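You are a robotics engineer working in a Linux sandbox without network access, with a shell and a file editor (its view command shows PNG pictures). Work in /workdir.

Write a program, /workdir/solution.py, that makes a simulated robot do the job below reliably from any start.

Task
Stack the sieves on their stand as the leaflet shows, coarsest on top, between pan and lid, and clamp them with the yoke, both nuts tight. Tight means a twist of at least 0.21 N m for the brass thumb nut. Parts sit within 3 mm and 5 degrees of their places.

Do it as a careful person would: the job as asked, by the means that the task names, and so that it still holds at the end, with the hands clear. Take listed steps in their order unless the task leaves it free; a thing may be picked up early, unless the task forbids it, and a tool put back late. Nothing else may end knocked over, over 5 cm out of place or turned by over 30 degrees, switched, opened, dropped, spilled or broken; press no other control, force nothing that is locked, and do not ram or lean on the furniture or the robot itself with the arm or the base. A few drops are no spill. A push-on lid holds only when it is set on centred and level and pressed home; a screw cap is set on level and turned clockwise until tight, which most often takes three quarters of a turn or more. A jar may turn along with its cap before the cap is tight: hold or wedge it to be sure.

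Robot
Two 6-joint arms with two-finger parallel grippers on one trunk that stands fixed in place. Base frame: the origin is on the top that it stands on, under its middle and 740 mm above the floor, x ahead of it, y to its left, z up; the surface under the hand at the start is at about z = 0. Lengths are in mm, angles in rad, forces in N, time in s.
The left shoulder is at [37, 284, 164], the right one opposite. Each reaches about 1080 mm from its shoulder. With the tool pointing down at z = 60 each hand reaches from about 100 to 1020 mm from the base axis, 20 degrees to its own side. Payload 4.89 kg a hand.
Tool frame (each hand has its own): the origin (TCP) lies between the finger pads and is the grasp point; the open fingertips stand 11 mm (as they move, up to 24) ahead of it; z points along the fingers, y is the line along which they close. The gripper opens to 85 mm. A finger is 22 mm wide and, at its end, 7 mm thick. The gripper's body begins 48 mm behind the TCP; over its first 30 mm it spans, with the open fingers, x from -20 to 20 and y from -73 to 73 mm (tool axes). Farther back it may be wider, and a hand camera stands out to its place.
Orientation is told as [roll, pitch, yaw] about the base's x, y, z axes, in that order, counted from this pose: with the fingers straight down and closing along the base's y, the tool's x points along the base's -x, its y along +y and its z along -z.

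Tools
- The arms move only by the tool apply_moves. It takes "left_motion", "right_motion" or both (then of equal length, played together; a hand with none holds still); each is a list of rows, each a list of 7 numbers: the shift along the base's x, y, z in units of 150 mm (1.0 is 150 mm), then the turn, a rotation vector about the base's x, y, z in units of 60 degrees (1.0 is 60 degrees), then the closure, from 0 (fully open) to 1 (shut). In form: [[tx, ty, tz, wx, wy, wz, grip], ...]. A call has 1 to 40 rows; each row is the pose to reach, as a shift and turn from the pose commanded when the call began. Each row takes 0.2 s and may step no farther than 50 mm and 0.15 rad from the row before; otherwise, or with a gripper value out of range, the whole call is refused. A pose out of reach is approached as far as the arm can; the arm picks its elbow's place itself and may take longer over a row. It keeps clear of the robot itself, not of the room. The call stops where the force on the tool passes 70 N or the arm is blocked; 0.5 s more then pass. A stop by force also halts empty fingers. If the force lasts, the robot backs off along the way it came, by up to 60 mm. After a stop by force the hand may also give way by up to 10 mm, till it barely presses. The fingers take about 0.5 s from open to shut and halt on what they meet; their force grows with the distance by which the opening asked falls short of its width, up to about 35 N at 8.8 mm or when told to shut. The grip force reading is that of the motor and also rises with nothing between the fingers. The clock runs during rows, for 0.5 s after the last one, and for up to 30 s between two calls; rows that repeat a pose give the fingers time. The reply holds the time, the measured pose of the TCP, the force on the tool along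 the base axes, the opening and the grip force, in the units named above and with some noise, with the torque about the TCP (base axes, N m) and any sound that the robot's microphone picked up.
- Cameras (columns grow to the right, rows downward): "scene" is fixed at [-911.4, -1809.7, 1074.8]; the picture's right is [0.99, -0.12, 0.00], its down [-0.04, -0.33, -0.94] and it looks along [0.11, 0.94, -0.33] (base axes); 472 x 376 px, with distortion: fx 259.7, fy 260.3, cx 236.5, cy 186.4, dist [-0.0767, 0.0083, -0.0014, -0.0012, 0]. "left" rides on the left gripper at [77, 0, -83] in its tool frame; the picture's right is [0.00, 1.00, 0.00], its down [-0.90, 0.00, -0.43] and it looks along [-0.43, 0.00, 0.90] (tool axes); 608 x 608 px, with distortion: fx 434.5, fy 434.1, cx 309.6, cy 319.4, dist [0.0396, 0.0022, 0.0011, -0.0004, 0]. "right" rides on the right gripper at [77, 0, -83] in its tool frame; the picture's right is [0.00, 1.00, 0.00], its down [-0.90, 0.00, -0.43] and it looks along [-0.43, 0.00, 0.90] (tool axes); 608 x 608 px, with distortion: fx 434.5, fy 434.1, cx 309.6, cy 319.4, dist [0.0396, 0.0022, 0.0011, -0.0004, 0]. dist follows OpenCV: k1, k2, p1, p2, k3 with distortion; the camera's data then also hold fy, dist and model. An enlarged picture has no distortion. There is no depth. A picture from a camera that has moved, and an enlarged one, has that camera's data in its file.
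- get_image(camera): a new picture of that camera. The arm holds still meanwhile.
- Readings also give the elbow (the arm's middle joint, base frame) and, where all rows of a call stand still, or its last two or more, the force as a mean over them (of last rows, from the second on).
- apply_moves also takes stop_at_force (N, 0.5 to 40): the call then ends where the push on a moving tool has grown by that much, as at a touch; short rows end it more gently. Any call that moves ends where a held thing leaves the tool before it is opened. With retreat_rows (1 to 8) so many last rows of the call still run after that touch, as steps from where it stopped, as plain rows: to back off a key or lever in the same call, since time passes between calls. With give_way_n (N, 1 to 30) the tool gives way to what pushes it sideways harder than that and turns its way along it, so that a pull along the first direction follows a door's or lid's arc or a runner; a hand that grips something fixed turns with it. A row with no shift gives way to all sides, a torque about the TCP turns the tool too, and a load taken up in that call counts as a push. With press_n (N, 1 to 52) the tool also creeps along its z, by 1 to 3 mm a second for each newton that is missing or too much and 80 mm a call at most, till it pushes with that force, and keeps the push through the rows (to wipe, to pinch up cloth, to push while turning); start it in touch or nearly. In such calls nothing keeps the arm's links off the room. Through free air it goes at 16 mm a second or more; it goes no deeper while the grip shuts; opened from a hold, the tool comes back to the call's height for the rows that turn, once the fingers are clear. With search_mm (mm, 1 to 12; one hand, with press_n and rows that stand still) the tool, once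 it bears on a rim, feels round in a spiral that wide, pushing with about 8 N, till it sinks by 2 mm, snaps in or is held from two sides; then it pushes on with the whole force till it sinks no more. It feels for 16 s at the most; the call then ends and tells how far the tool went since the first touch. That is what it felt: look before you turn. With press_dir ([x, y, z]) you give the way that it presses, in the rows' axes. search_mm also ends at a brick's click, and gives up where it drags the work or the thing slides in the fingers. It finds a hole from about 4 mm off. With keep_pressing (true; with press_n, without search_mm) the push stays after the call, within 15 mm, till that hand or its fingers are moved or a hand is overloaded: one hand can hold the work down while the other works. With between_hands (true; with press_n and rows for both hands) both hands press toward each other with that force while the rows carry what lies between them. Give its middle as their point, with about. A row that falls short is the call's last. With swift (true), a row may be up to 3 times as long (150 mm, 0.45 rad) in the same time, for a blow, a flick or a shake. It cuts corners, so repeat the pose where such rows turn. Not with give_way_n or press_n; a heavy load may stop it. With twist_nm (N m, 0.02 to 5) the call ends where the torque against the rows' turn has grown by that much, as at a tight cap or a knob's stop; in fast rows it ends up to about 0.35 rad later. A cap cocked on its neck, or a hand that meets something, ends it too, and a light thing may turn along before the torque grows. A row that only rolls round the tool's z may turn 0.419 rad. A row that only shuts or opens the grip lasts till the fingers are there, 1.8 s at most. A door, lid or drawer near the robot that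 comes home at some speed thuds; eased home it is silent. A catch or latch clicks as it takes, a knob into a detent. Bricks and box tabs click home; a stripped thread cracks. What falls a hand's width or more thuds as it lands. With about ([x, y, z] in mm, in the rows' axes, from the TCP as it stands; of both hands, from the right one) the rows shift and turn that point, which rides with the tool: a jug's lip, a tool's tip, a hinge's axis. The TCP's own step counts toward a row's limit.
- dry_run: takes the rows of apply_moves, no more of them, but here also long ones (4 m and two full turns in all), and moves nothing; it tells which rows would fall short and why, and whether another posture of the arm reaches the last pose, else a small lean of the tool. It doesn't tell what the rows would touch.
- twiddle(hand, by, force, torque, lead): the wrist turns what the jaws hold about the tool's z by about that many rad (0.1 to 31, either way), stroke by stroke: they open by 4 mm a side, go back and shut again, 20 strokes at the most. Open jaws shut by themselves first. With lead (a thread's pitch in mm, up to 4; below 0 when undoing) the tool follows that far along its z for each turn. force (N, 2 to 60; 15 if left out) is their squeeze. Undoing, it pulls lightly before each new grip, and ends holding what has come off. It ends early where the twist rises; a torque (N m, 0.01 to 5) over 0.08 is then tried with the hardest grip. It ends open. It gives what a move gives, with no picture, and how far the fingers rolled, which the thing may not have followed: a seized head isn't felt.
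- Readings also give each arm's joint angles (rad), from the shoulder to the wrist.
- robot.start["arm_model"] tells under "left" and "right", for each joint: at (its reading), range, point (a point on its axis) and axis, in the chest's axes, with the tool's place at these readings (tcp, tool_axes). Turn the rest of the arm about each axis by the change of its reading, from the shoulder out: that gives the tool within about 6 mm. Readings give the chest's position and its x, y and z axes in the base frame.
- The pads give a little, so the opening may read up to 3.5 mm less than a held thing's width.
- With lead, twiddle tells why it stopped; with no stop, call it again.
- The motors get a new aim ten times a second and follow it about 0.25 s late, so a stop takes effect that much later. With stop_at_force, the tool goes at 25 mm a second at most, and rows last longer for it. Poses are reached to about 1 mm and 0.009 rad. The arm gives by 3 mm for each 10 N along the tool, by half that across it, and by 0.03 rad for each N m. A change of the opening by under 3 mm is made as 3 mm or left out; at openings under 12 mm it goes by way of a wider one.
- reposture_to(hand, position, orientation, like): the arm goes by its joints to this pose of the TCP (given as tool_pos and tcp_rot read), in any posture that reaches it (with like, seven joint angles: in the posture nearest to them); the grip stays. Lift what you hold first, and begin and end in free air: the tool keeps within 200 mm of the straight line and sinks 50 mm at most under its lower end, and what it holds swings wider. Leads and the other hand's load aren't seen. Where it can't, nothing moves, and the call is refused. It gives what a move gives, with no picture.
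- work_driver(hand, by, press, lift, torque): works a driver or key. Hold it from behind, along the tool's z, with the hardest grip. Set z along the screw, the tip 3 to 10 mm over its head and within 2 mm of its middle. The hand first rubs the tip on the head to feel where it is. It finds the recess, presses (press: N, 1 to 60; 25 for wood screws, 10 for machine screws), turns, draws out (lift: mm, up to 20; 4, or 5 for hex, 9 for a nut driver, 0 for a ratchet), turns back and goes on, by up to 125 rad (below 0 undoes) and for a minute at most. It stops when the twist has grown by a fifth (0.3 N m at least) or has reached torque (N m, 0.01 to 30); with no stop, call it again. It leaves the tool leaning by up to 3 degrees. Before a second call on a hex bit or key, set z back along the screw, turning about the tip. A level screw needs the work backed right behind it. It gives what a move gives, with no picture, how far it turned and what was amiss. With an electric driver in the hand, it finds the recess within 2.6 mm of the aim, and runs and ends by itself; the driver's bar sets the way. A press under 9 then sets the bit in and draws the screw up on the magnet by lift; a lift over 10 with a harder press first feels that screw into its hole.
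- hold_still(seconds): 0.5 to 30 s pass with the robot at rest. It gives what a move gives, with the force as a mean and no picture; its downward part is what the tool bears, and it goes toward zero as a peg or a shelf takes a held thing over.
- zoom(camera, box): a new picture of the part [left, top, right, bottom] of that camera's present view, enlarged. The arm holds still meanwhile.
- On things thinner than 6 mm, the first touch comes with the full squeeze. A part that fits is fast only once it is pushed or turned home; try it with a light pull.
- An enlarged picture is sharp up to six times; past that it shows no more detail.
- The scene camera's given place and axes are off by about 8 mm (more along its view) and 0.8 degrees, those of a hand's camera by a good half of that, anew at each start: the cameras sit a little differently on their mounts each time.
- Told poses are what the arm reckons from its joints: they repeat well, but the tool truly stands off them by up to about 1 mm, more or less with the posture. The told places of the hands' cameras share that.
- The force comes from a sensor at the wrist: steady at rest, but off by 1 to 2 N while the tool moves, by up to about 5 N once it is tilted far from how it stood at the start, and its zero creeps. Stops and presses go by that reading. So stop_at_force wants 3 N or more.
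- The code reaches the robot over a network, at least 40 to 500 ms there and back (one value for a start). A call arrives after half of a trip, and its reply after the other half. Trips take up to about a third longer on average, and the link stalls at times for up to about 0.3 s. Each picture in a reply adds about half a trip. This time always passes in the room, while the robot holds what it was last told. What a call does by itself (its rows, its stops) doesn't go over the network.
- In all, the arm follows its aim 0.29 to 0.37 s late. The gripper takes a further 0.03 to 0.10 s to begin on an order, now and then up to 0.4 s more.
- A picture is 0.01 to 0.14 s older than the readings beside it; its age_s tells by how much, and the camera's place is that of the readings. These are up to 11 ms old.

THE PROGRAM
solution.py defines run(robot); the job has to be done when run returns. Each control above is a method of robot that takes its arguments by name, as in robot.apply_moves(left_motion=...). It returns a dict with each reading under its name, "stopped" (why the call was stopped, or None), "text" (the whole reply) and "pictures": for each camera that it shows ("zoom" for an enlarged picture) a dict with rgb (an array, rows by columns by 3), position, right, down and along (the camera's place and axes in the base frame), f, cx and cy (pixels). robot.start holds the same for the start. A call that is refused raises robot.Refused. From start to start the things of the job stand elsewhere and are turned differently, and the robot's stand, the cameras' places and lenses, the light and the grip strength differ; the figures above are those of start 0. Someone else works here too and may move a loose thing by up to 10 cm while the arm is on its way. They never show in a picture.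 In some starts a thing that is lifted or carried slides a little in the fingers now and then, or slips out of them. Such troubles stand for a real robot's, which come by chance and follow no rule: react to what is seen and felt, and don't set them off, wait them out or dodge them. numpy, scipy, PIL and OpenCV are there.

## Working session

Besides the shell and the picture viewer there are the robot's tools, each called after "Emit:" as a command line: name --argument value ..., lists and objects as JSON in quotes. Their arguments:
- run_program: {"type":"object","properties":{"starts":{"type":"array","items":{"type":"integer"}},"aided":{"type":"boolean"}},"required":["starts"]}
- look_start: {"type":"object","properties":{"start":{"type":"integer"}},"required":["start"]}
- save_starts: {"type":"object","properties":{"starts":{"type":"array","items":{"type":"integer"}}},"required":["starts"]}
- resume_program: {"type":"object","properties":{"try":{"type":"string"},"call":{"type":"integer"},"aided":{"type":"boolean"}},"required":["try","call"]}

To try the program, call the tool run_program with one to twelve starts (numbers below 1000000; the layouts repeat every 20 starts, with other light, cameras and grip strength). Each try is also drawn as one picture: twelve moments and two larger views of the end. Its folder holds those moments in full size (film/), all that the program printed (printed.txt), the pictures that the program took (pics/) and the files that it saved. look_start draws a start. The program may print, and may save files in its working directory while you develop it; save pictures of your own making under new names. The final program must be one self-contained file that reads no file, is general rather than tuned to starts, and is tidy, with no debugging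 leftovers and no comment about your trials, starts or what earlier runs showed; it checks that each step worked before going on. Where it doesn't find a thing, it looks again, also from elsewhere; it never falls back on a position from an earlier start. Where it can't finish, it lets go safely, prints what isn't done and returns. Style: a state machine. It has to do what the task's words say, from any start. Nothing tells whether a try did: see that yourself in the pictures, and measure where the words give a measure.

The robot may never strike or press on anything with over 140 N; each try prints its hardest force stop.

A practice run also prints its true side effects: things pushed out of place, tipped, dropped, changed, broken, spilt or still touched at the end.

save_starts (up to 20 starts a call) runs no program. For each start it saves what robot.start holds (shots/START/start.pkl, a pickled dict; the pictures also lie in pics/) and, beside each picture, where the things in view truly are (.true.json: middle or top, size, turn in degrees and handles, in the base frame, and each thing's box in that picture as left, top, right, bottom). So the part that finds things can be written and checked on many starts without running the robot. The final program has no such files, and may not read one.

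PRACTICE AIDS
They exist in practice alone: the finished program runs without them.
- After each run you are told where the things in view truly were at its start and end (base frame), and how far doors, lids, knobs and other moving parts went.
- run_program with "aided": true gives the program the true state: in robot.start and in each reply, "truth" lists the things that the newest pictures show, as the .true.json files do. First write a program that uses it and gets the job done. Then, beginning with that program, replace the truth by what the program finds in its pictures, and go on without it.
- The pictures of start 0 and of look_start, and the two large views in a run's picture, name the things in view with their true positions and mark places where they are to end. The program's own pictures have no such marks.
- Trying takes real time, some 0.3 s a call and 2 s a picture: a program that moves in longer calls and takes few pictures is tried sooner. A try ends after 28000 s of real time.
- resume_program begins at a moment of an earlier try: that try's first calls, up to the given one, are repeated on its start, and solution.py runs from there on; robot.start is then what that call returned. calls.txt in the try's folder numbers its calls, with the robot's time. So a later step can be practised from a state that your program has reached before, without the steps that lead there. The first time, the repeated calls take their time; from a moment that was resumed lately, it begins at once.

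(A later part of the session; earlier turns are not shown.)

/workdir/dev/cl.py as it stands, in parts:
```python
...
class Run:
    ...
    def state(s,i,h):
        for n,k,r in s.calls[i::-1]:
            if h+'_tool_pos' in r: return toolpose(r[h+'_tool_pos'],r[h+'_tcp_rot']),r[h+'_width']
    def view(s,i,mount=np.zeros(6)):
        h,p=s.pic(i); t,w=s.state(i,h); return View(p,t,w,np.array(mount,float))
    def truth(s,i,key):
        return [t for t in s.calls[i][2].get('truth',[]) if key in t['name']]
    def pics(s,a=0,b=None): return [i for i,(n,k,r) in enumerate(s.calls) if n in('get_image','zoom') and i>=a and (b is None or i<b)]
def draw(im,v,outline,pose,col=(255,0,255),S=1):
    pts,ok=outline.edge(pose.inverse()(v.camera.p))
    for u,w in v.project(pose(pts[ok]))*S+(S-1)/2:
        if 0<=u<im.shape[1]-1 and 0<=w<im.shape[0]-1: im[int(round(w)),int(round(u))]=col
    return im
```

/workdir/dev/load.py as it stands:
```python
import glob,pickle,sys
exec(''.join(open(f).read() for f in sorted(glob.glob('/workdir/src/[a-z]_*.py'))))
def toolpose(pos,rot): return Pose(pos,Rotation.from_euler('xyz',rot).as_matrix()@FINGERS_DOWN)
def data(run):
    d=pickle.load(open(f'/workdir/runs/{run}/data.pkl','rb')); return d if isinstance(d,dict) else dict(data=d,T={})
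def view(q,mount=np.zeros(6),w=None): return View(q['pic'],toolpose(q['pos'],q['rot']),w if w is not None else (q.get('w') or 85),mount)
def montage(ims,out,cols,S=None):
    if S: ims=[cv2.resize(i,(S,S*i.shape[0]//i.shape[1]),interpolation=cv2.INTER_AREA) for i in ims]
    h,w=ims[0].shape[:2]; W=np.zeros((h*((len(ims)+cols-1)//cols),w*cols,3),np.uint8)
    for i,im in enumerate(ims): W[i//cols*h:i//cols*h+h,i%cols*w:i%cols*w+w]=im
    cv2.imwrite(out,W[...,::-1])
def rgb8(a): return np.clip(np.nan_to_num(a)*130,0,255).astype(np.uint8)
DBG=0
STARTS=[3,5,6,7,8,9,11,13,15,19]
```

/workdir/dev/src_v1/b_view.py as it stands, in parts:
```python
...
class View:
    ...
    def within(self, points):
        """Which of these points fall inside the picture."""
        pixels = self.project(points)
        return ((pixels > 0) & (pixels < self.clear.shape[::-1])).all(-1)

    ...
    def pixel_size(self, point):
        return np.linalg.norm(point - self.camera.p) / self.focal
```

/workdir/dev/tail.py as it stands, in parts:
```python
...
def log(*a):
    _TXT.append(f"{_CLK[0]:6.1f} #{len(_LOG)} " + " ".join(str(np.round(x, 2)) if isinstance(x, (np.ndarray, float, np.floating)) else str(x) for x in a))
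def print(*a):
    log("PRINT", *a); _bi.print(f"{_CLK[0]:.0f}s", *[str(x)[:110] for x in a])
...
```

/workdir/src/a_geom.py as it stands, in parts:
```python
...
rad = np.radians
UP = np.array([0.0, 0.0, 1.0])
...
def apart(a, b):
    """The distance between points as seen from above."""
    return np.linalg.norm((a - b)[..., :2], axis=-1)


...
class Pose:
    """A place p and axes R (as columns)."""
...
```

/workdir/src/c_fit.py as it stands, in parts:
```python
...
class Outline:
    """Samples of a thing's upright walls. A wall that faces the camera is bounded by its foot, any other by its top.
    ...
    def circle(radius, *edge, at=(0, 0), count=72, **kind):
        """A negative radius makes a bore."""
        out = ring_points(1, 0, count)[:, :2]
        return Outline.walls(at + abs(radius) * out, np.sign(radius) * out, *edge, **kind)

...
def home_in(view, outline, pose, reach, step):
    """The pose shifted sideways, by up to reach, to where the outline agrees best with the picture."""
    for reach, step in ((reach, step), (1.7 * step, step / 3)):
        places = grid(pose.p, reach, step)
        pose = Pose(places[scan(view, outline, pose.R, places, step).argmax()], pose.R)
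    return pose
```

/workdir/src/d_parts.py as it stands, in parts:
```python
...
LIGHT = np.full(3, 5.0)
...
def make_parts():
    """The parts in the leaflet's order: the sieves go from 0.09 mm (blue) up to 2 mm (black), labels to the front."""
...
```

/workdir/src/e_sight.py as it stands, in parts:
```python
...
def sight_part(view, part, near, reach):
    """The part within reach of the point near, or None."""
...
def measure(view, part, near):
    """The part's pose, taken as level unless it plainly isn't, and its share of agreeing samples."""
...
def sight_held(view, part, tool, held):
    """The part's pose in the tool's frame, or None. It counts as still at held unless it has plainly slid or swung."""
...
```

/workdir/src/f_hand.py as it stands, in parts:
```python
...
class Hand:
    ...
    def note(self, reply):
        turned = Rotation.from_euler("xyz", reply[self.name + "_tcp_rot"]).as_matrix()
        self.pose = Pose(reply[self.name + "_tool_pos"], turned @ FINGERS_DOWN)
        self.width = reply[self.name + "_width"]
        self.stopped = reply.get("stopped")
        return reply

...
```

```bash
cd /workdir && export OMP_NUM_THREADS=1 && cat >> dev/cl.py <<'E'
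def _note(s,i):
    n=dict(s.notes[i])
    for k in ('stand','held','gripped','pose'): n[k]=n[k] and Pose(*n[k])
    return n
Run.note=_note
Run.nview=lambda s,i: s.view(i,s.notes[i]['mount'])
def tpose(R,i,name,height):
    t=R.truth(i,name); t=[x for x in t if 'tray' not in x['name']]
    return t and (np.array(t[0]['centre'],float)-height/2*UP, t[0]['tilt'])
E
cat > dev/t18.py <<'E'
exec(open('/workdir/dev/cl.py').read())
ims=[]
for r,ids in (('016_start101',(267,271,361,312)),('016_start105',(333,337,82,88)),('016_start109',(266,276,280,284))):
    R=Run(r)
    for i in ids:
        v=R.nview(i); ims.append(rgb8(v.image))
montage(ims,'/workdir/pics/m.png',4,480)
E
python3 dev/t18.py
```

```text
(no output)
```

View /workdir/pics/m.png

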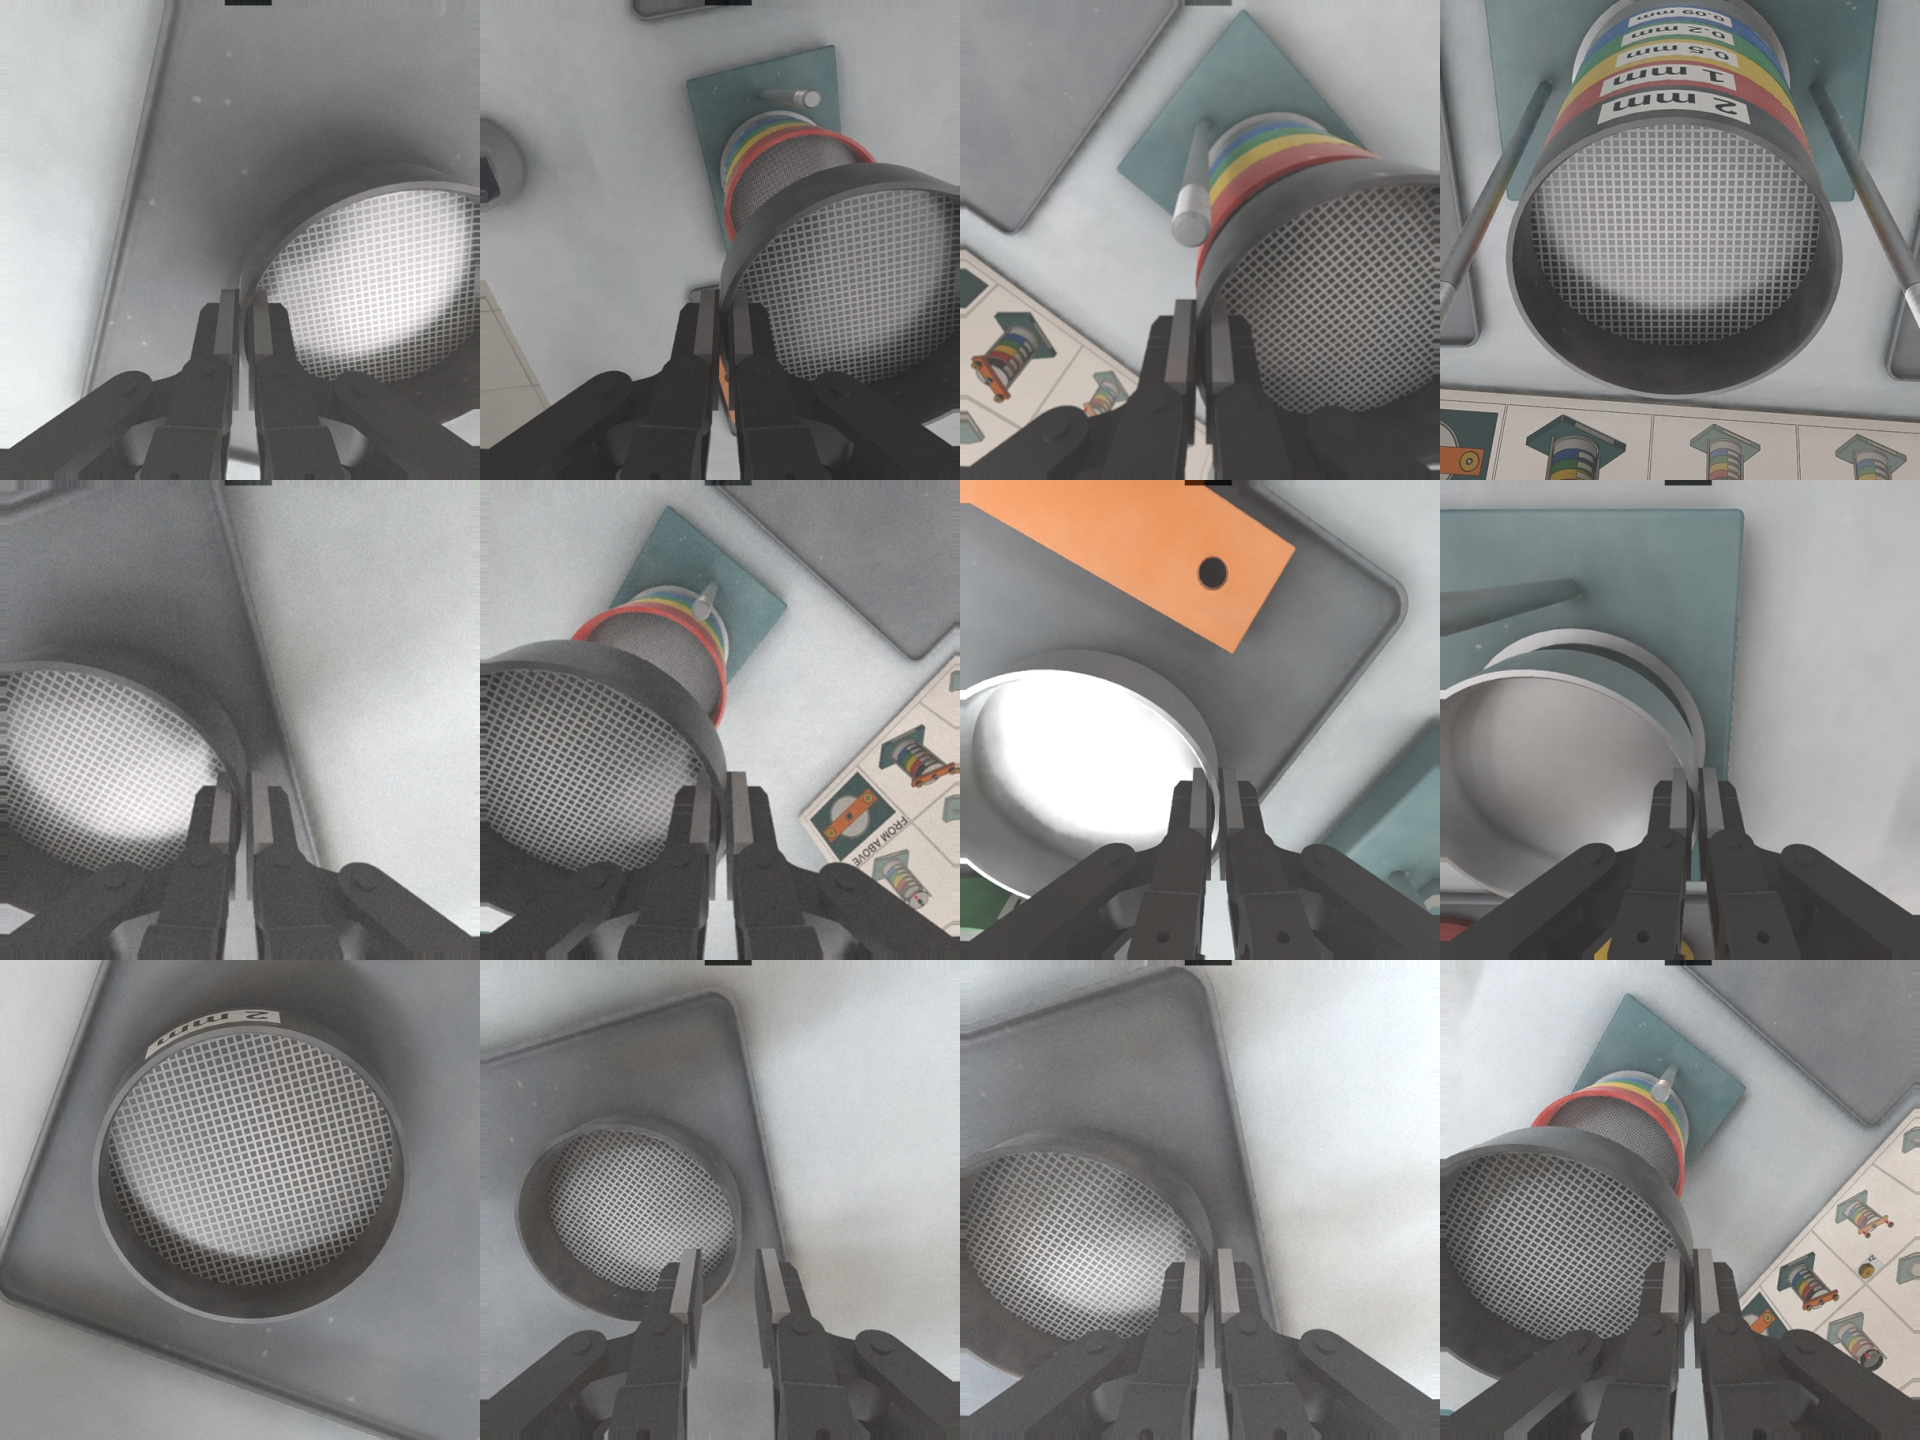

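```bash
cd /workdir; grep -h -B3 -A3 "left the tool" runs/014_start2*/log.txt | grep -v PRINT | cut -c1-250; python3 - <<'E'
exec(open('/workdir/dev/cl.py').read())
R=Run('016_start109')
print(R.calls[443][2]['truth'][:12])
E
```

```text
 377.4 #245 APPROACH yellow sieve [297.1 166.2   3.7] yaw -176.0 tilt 0.0 T [([297.0, 167.0, 22.0], -86.0, 0)] cpu 0.2
 382.9 #249     .sight_held [-1.44 -0.58 -0.56] [-0.  0.  0.]
 382.9 #249 GRIP yellow sieve held [ 1.1  0.  -0.6] [0. 0. 0.] at [297.7 166.2   3.7] yaw -176.4 tilt 0.2 w 4.0 T [([297.0, 166.0, 22.0], -88.0, 0)] cpu 0.3
 387.0 #251    apply_moves {} stopped in row 5 (left hand): the held thing left the tool; the commanded pose is now the measured one [246.0, 162.8, 209.7] F [-0.6, -0.1, 0.2] w 0.0 []
 387.0 #251 CARRY yellow sieve held [ 1.1  0.  -0.6] [0. 0. 0.] at [297.2 167.  169.3] yaw -176.4 tilt 0.2 w 0.0 T [([270.0, 164.0, 22.0], -88.0, 0)] cpu 0.0
 389.8 #253 RECOVER yellow sieve  T [([270.0, 164.0, 22.0], -88.0, 0)] cpu 0.0
 393.2 #257 FIND yellow sieve [270.7 163.7   3.8] yaw 0.0 tilt 0.0 T [([270.0, 164.0, 22.0], -88.0, 0)] cpu 0.5
 395.8 #261     .sight_label [270.7 163.9   3.8] yaw -178.0 tilt 0.0
--
 250.3 #203 APPROACH black sieve [300.5 348.9  -0.5] yaw -141.0 tilt 0.0 T [([297.0, 353.0, 22.0], -52.0, 0)] cpu 0.3
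 254.7 #207     .sight_held [-7.05 -0.6  10.98] [ 0.  0. -0.]
 254.7 #207 GRIP black sieve held [0.7 0.  0.1] [0. 0. 0.] at [300.6 349.2  -0.5] yaw 75.4 tilt 0.1 w 4.0 T [([301.0, 350.0, 22.0], -47.0, 0)] cpu 0.5
 256.8 #208    apply_moves {} stopped in row 4 (left hand): the held thing left the tool; the commanded pose is now the measured one [313.8, 398.4, 70.6] F [0.0, 0.1, -0.4] w 0.0 []
 256.8 #208 CARRY black sieve held [0.7 0.  0.1] [0. 0. 0.] at [300.3 349.   29.3] yaw 75.4 tilt 0.2 w 0.0 T [([301.0, 350.0, 22.0], -47.0, 0)] cpu 0.0
 260.1 #210 RECOVER black sieve  T [([301.0, 350.0, 22.0], -47.0, 0)] cpu 0.0
 261.5 #214 FIND black sieve [301.5 349.8   3.9] yaw 0.0 tilt 0.0 T [([301.0, 350.0, 22.0], -47.0, 0)] cpu 0.8
 263.4 #218     .sight_label [301.6 349.8   3.7] yaw -137.0 tilt 0.0
[{'name': 'sieve stand', 'centre': [315.0, -46.0, 112.0], 'size': [200.0, 140.0, 225.0], 'yaw': -90.0, 'tilt': 0, 'foot_top_z': [0.0, 225.0]}, {'name': 'receiver pan', 'centre': [315.0, -46.0, 41.0], 'size': [106.0, 106.0, 35.0], 'yaw': -29.0, 'tilt': 0, 'foot_top_z': [23.0, 58.0]}, {'name': 'blue sieve', 'centre': [315.0, -47.0, 68.0], 'size': [106.0, 106.0, 35.0], 'yaw': -90.0, 'tilt': 0, 'foot_top_z': [50.0, 85.0]}, {'name': 'green sieve', 'centre': [315.0, -46.0, 95.0], 'size': [106.0, 106.0, 35.0], 'yaw': -90.0, 'tilt': 0, 'foot_top_z': [77.0, 112.0]}, {'name': 'yellow sieve', 'centre': [315.0, -46.0, 122.0], 'size': [106.0, 106.0, 35.0], 'yaw': -90.0, 'tilt': 0, 'foot_top_z': [104.0, 139.0]}, {'name': 'red sieve', 'centre': [315.0, -46.0, 149.0], 'size': [106.0, 106.0, 35.0], 'yaw': -92.0, 'tilt': 0, 'foot_top_z': [131.0, 166.0]}, {'name': 'black sieve', 'centre': [315.0, -46.0, 176.0], 'size': [106.0, 106.0, 35.0], 'yaw': -88.0, 'tilt': 0, 'foot_top_z': [158.0, 193.0]}, {'name':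 'sieve lid', 'centre': [315.0, -46.0, 204.0], 'size': [106.0, 106.0, 37.0], 'yaw': -42.0, 'tilt': 0, 'foot_top_z': [185.0, 222.0]}, {'name': 'clamp yoke', 'centre': [316.0, -46.0, 202.0], 'size': [180.0, 36.0, 12.0], 'yaw': -90.0, 'tilt': 0, 'foot_top_z': [196.0, 208.0]}, {'name': 'brass thumb nut', 'centre': [315.0, -118.0, 217.0], 'size': [28.0, 27.0, 16.0], 'yaw': -51.0, 'tilt': 0, 'foot_top_z': [209.0, 225.0]}, {'name': 'brass thumb nut', 'centre': [396.0, -522.0, 10.0], 'size': [28.0, 27.0, 16.0], 'yaw': 140.0, 'tilt': 171, 'foot_top_z': [-1.0, 21.0]}, {'name': 'sieve clamp tray', 'centre': [365.0, -302.0, 6.0], 'size': [280.0, 320.0, 11.0], 'yaw': -90.0, 'tilt': 0, 'foot_top_z': [0.0, 11.0]}]
```

```bash
cd /workdir && export OMP_NUM_THREADS=1 && cat > dev/t18.py <<'E'
exec(open('/workdir/dev/cl.py').read())
ims=[]
for r,ids in (('016_start109',(433,449,477,498,502,506,423,528)),('016_start105',(424,426,428,453))):
    R=Run(r)
    for i in ids:
        v=R.nview(i); ims.append(rgb8(v.image))
montage(ims,'/workdir/pics/m.png',4,440)
E
python3 dev/t18.py
```

```text
(no output)
```

View /workdir/pics/m.png

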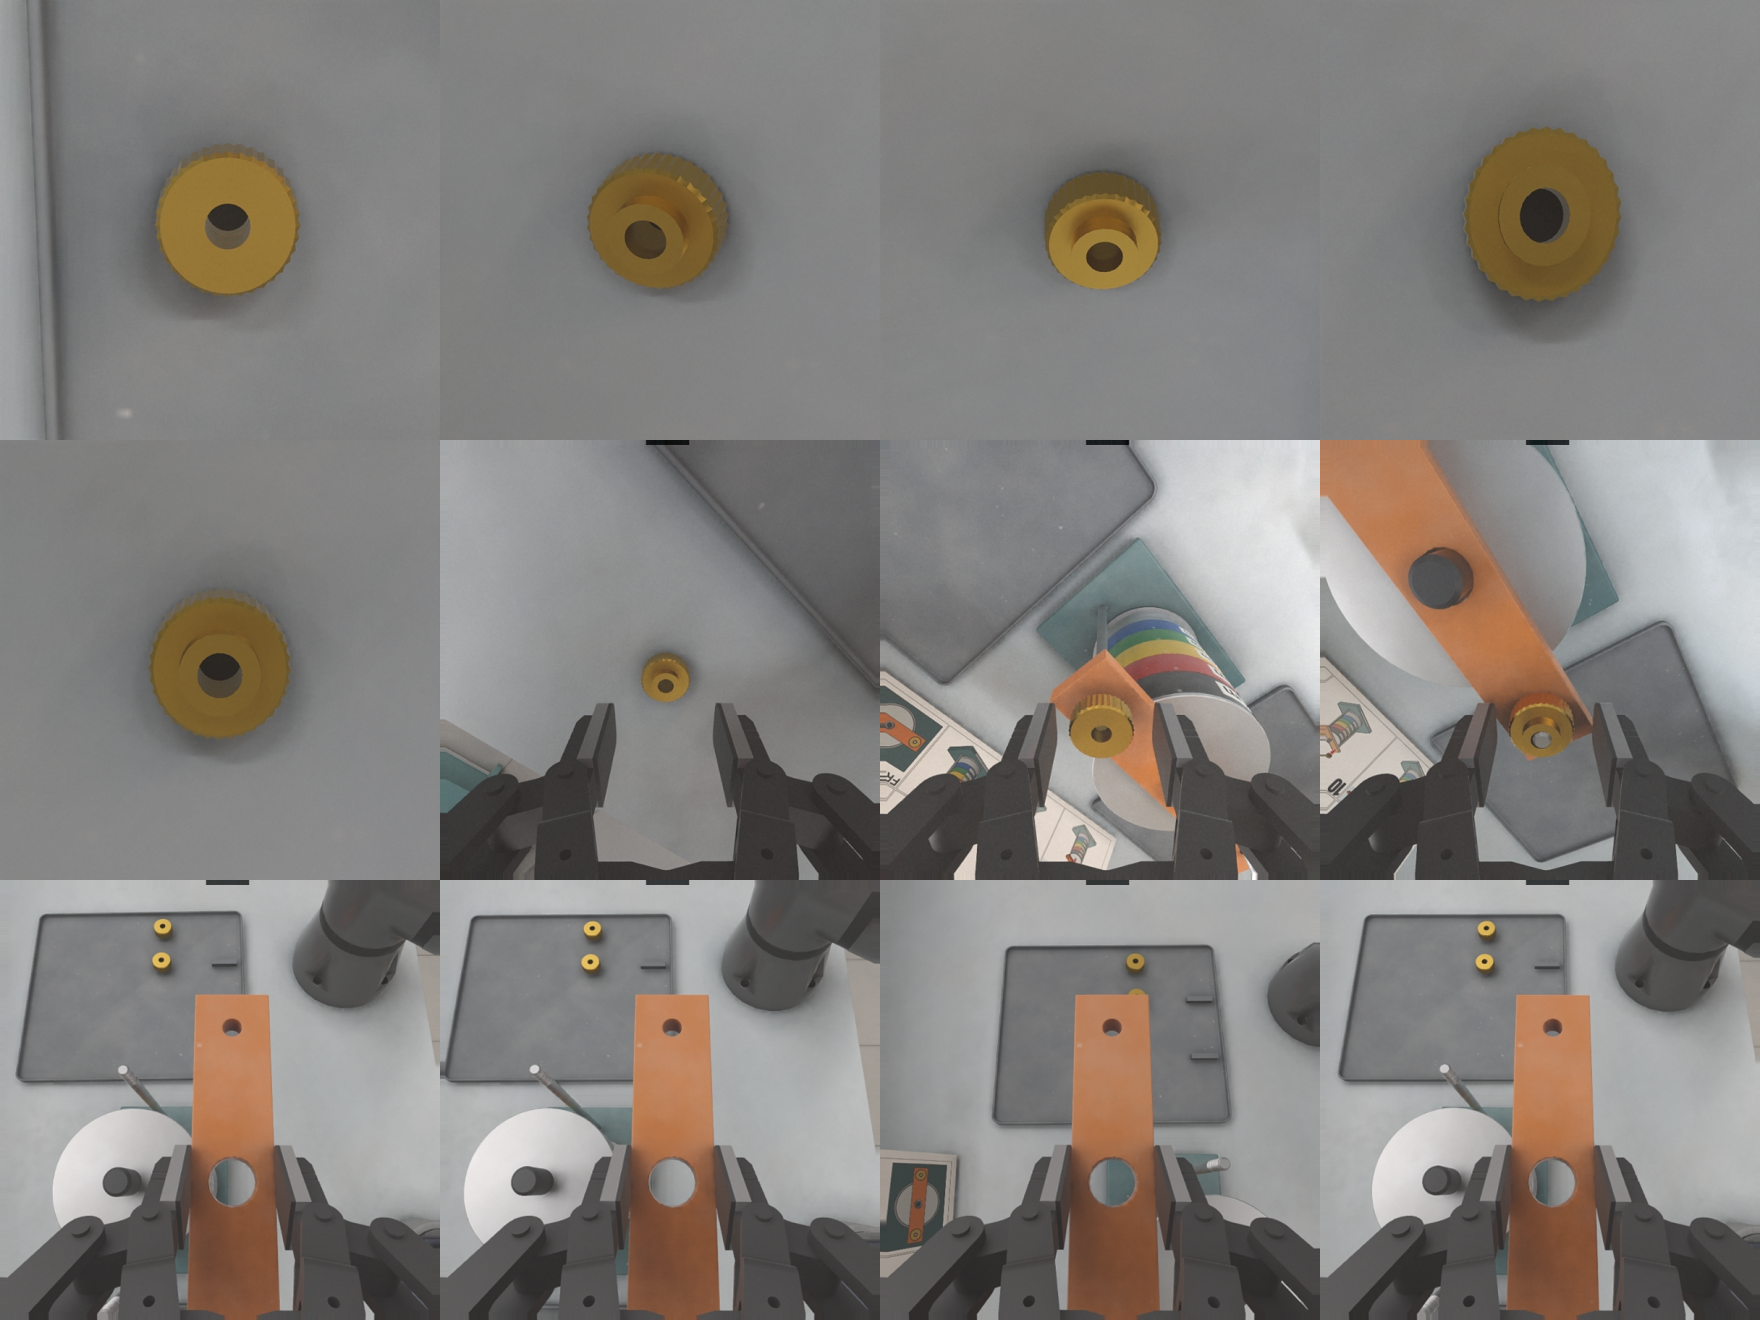

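```bash
cd /workdir && export OMP_NUM_THREADS=1 && cat > dev/t19.py <<'E'
exec(open('/workdir/dev/cl.py').read())
def ripple(v,pixel):
    g=np.log(np.maximum(v.image.mean(2),.02)); g=cv2.GaussianBlur(g,(0,0),max(.5,0.2/pixel))
    r=max(1,round(1.5/pixel)); disc=cv2.getStructuringElement(cv2.MORPH_ELLIPSE,(2*r+1,2*r+1))
    d=cv2.morphologyEx(g,cv2.MORPH_CLOSE,disc)-cv2.morphologyEx(g,cv2.MORPH_OPEN,disc)
    d2=cv2.morphologyEx(d,cv2.MORPH_OPEN,cv2.getStructuringElement(cv2.MORPH_ELLIPSE,(4*r+1,4*r+1)))
    return np.minimum(d2/0.2,1)
ims=[];rs=[]
for r,ids in (('016_start101',(267,271,361,312)),('016_start105',(333,337)),('016_start109',(266,276,280,284)),('016_start101',(385,418))):
    R=Run(r)
    for i in ids:
        v=R.nview(i); p,_=tpose(R,i,'black',35)
        m=ripple(v,v.pixel_size(p)); im=rgb8(v.image); im[...,0]=np.clip(im[...,0]*.5+m*125,0,255)
        ims.append(draw(im,v,Outline.circle(-50.3,35,10,LIGHT,count=300),Pose(p),(0,255,0)))
montage(ims,'/workdir/pics/m.png',4,480)
E
python3 dev/t19.py
```

```text
(no output)
```

View /workdir/pics/m.png

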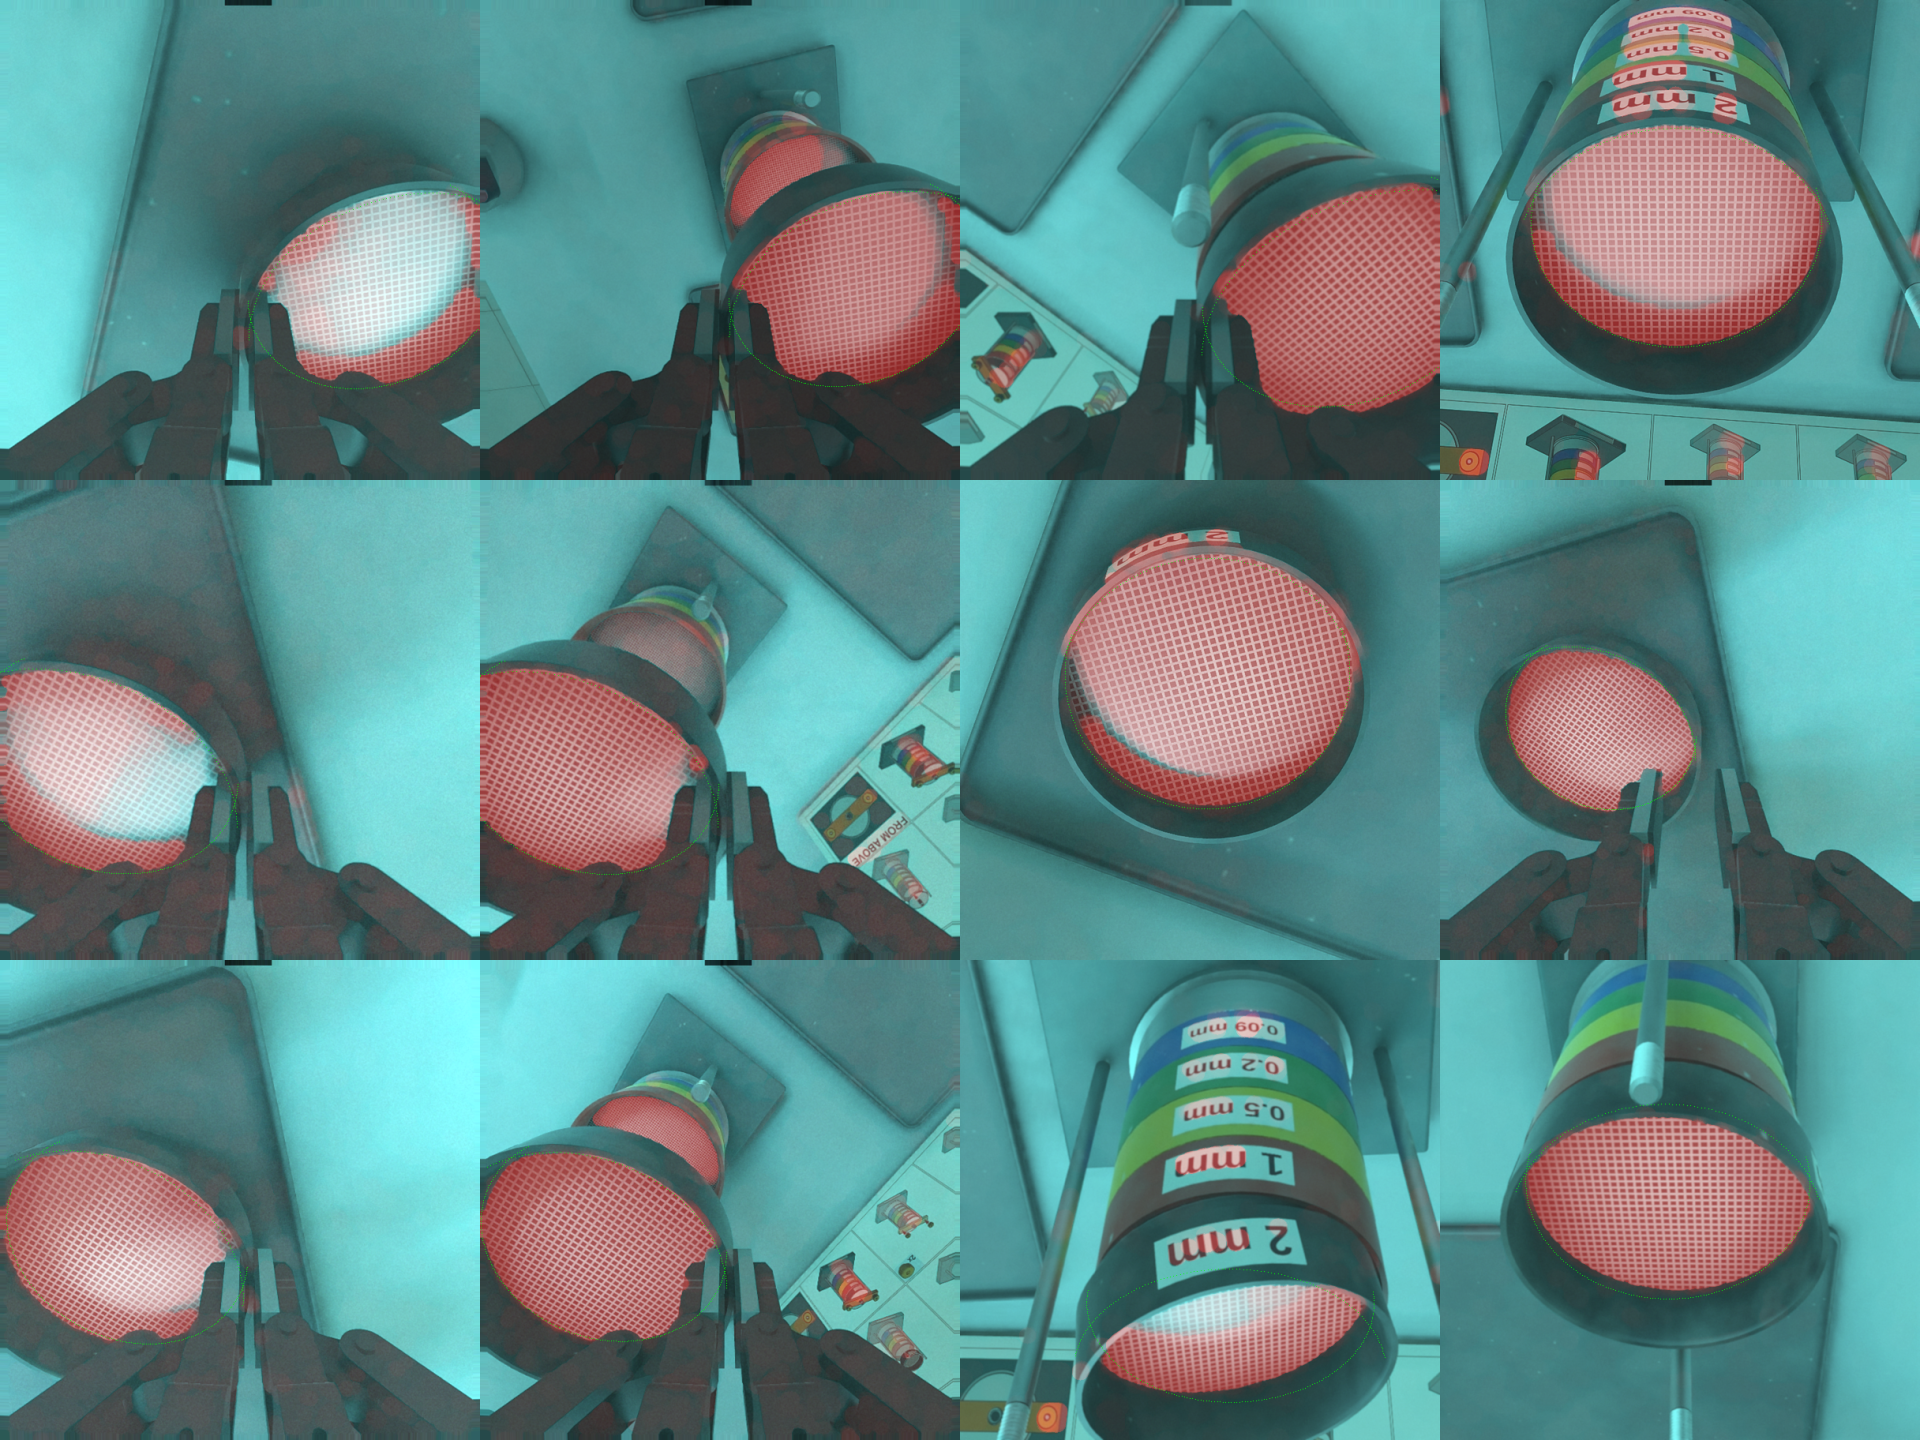

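```bash
cd /workdir && export OMP_NUM_THREADS=1 && cp -r src dev/src_v2 && cat > dev/ev.py <<'E'
# usage: ev.py partkey states runs...   replays perception on logged pictures against the truth
exec(open('/workdir/dev/cl.py').read())
import os
def runs(pat): return [os.path.basename(p) for q in pat for p in sorted(glob.glob(f'/workdir/runs/{q}*')) if os.path.exists(p+'/calls.pkl')]
def cases(keys,states,pat):
    for r in runs(pat):
        R=Run(r)
        if not R.notes: continue
        parts=make_parts()
        for i in R.pics():
            n=R.notes[i]
            if not n or n['state'] not in states or n['done']>9: continue
            part=parts[n['done']]
            if not any(k in part.name for k in keys): continue
            n=R.note(i); T=[t for t in R.truth(i,'nut' if 'nut' in part.name else part.name) if 'tray' not in t['name']]
            if not T: continue
            ref=(R.state(i,n['hand'])[0].p if n['state'] in('carry','aim','grip','approach') or not n['pose'] else n['pose'].p)
            t=min(T,key=lambda t:np.linalg.norm(t['centre']-ref))
            yield R,i,n,part,np.array(t['centre'],float)-part.height/2*UP,t
if __name__=='__main__':
  keys=sys.argv[1].split(','); states=sys.argv[2].split(','); rng=np.random.default_rng(0); E={}
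  for R,i,n,part,tp,t in cases(keys,states,sys.argv[3:]):
    v=R.nview(i); tool=R.state(i,n['hand'])[0]; st=n['state']; yaw=rad(t['yaw']+90) if 'yoke' in part.name else 0
    if t['tilt']>25: continue
    if st in('carry','aim'):
        if R.calls[i][0]=='zoom' or not n['gripped']: continue
        h=sight_held(v,part,tool,n['gripped']); p=h and tool@h
    elif st=='approach':
        if apart(n['pose'].p,tp)>8: continue
        p,sh=measure(v,part,home_in(v,part.outline,n['pose'],8,2))
        if sh<.8*part.agreement: p=None
    else:
        if R.calls[i][0]!='zoom' or not v.within(tp+np.array([[x,y,part.height] for x in(-1,1) for y in(-1,1)])*[.6*min(part.radius,53),.6*min(part.radius,53),1]).all(): continue
        p=sight_part(v,part,tp+rng.uniform(-5,5,3)*[1,1,.8],14)
    e=p and np.r_[p(part.height/2*UP)-t['centre'],np.degrees(p.tilt)-t['tilt']]
    bad=p is None or np.abs(e[:2]).max()>3 or abs(e[2])>2.5 or abs(e[3])>3
    E.setdefault((part.name,st),[]).append(None if bad else e)
    if bad: print(R.name,i,st,part.name,None if p is None else np.round(e,1),'tilt',t['tilt'])
  for k,e in E.items():
    g=np.array([x for x in e if x is not None]).reshape(-1,4); print(k,len(g),'/',len(e),np.round(g.mean(0),1),np.round(g.std(0),1))
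E
python3 dev/ev.py black,pan find,read_label,inspect,approach,carry,aim 016 | cut -c1-120
```

```text
016_start101 271 carry black sieve [ 0.5 -5.2 -6.9  5.8] tilt 0
016_start101 328 find black sieve None tilt 0
016_start101 341 find black sieve [ 4.5  1.3 -3.7  0. ] tilt 0
016_start101 347 read_label black sieve [ 5.2  1.1 -3.8  0. ] tilt 0
016_start101 351 approach black sieve [3.  1.  0.5 3.4] tilt 0
016_start101 361 aim black sieve [ 4.4  5.8 -8.1  0.5] tilt 3
016_start101 371 find black sieve [-1.4 -2.9  2.1 -3.9] tilt 11
016_start101 372 find black sieve [ -8.   -5.6   4.8 -11. ] tilt 11
016_start101 373 find black sieve [ -3.2  -4.9   0.4 -11. ] tilt 11
016_start101 381 find black sieve [-9.1 -5.1  8.5 -8.2] tilt 11
016_start101 385 find black sieve None tilt 11
016_start101 389 find black sieve None tilt 11
016_start101 392 read_label black sieve [ -5.8  -5.8   2.5 -11. ] tilt 11
016_start101 395 read_label black sieve [-0.4 -6.  -3.  -5.9] tilt 11
016_start101 398 read_label black sieve None tilt 11
016_start101 418 read_label black sieve [-2.3 -9.   3.8 -7. ] tilt 7
016_start101 421 read_label black sieve [-4.5 -2.6 -2.5 -7. ] tilt 7
016_start101 425 approach black sieve None tilt 7
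016_start101 434 find black sieve [-4.2 -3.1  2.8 -7. ] tilt 7
016_start101 468 approach black sieve [ 5.7  2.2 -2.6 -1.3] tilt 7
016_start101 476 carry black sieve [ 2.6  2.6 -4.3 -1.8] tilt 2
016_start101 478 aim black sieve [ 2.3  2.1 -3.8 -1.7] tilt 2
016_start101 490 inspect black sieve None tilt 7
016_start101 494 find black sieve [ 4.7  0.3 -2.2 -2.3] tilt 7
016_start101 495 find black sieve [-7.1 -3.2  5.  -7. ] tilt 7
016_start101 512 find black sieve [ 3.5  0.  -1.9 -0.9] tilt 7
016_start101 517 find black sieve [-3.6 -3.6  1.8 -7. ] tilt 7
016_start101 521 read_label black sieve [-8.8 -4.8  8.  -3.7] tilt 7
016_start101 524 read_label black sieve [-0.8 -8.5 -4.1 -7. ] tilt 7
016_start101 527 read_label black sieve [-0.2  4.8 -2.3 -2.3] tilt 7
016_start101 530 read_label black sieve [-2.2 -1.2  2.4 -7. ] tilt 7
016_start101 537 approach black sieve [ 3.1  9.5 -2.  -7. ] tilt 7
016_start101 542 find black sieve [-3.5 -2.   3.8 -2.8] tilt 7
016_start101 569 find black sieve [-7.8 -3.3  6.  -7. ] tilt 7
016_start105 88 aim pan [ 1.3 -1.4 -7.3  3.5] tilt 0
016_start105 105 approach pan [ 1.  -1.7  2.6 -2. ] tilt 2
016_start105 113 carry pan [ 0.6 -2.4  4.1  0.3] tilt 0
016_start105 115 aim pan [ 0.5 -2.4  4.9 -0.7] tilt 1
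016_start105 184 carry pan [ 1.6 -0.1 -4.6  0.3] tilt 0
016_start105 186 aim pan [ 1.9 -1.5 -6.1  3.1] tilt 0
016_start105 337 carry black sieve [ 7.2 -9.5 -9.4  0.3] tilt 0
016_start109 276 approach black sieve [-0.7 -0.8  6.9  4.1] tilt 0
016_start109 284 carry black sieve [ 2.4 -8.5 -6.5 -0.7] tilt 1
('pan', 'find') 8 / 8 [-0.3 -0.1  0.   0.1] [0.8 1.  0.6 0.3]
('pan', 'approach') 7 / 8 [-0.5 -0.2 -0.4  0. ] [0.7 0.9 0.1 0. ]
('pan', 'carry') 6 / 8 [-0.5 -0.2  0.2 -0.1] [0.8 0.9 0.2 0.6]
('pan', 'aim') 5 / 8 [-0.6 -0.3  0.4 -0.1] [0.8 0.6 0.2 0.5]
('pan', 'inspect') 7 / 7 [-0.6  0.   0.4 -0.1] [0.6 0.9 0.6 0.8]
('black sieve', 'find') 19 / 34 [ 0.2 -0.3  0.6 -0.5] [0.9 0.7 0.6 0.8]
('black sieve', 'read_label') 22 / 32 [ 1.1 -0.3  0.1 -0.3] [0.8 0.4 0.6 0.6]
('black sieve', 'approach') 9 / 14 [ 0.5 -0.2 -0.2  0. ] [1.1 0.5 0.5 0.1]
('black sieve', 'carry') 8 / 12 [ 0.7  0.4  0.1 -0.4] [1.  0.9 0.4 1.1]
('black sieve', 'aim') 7 / 9 [ 0.5  0.3  0.3 -0.3] [0.8 1.1 0.3 0.7]
('black sieve', 'inspect') 7 / 8 [ 0.  -0.3  0.5  0. ] [0.6 0.7 0.3 0. ]
```

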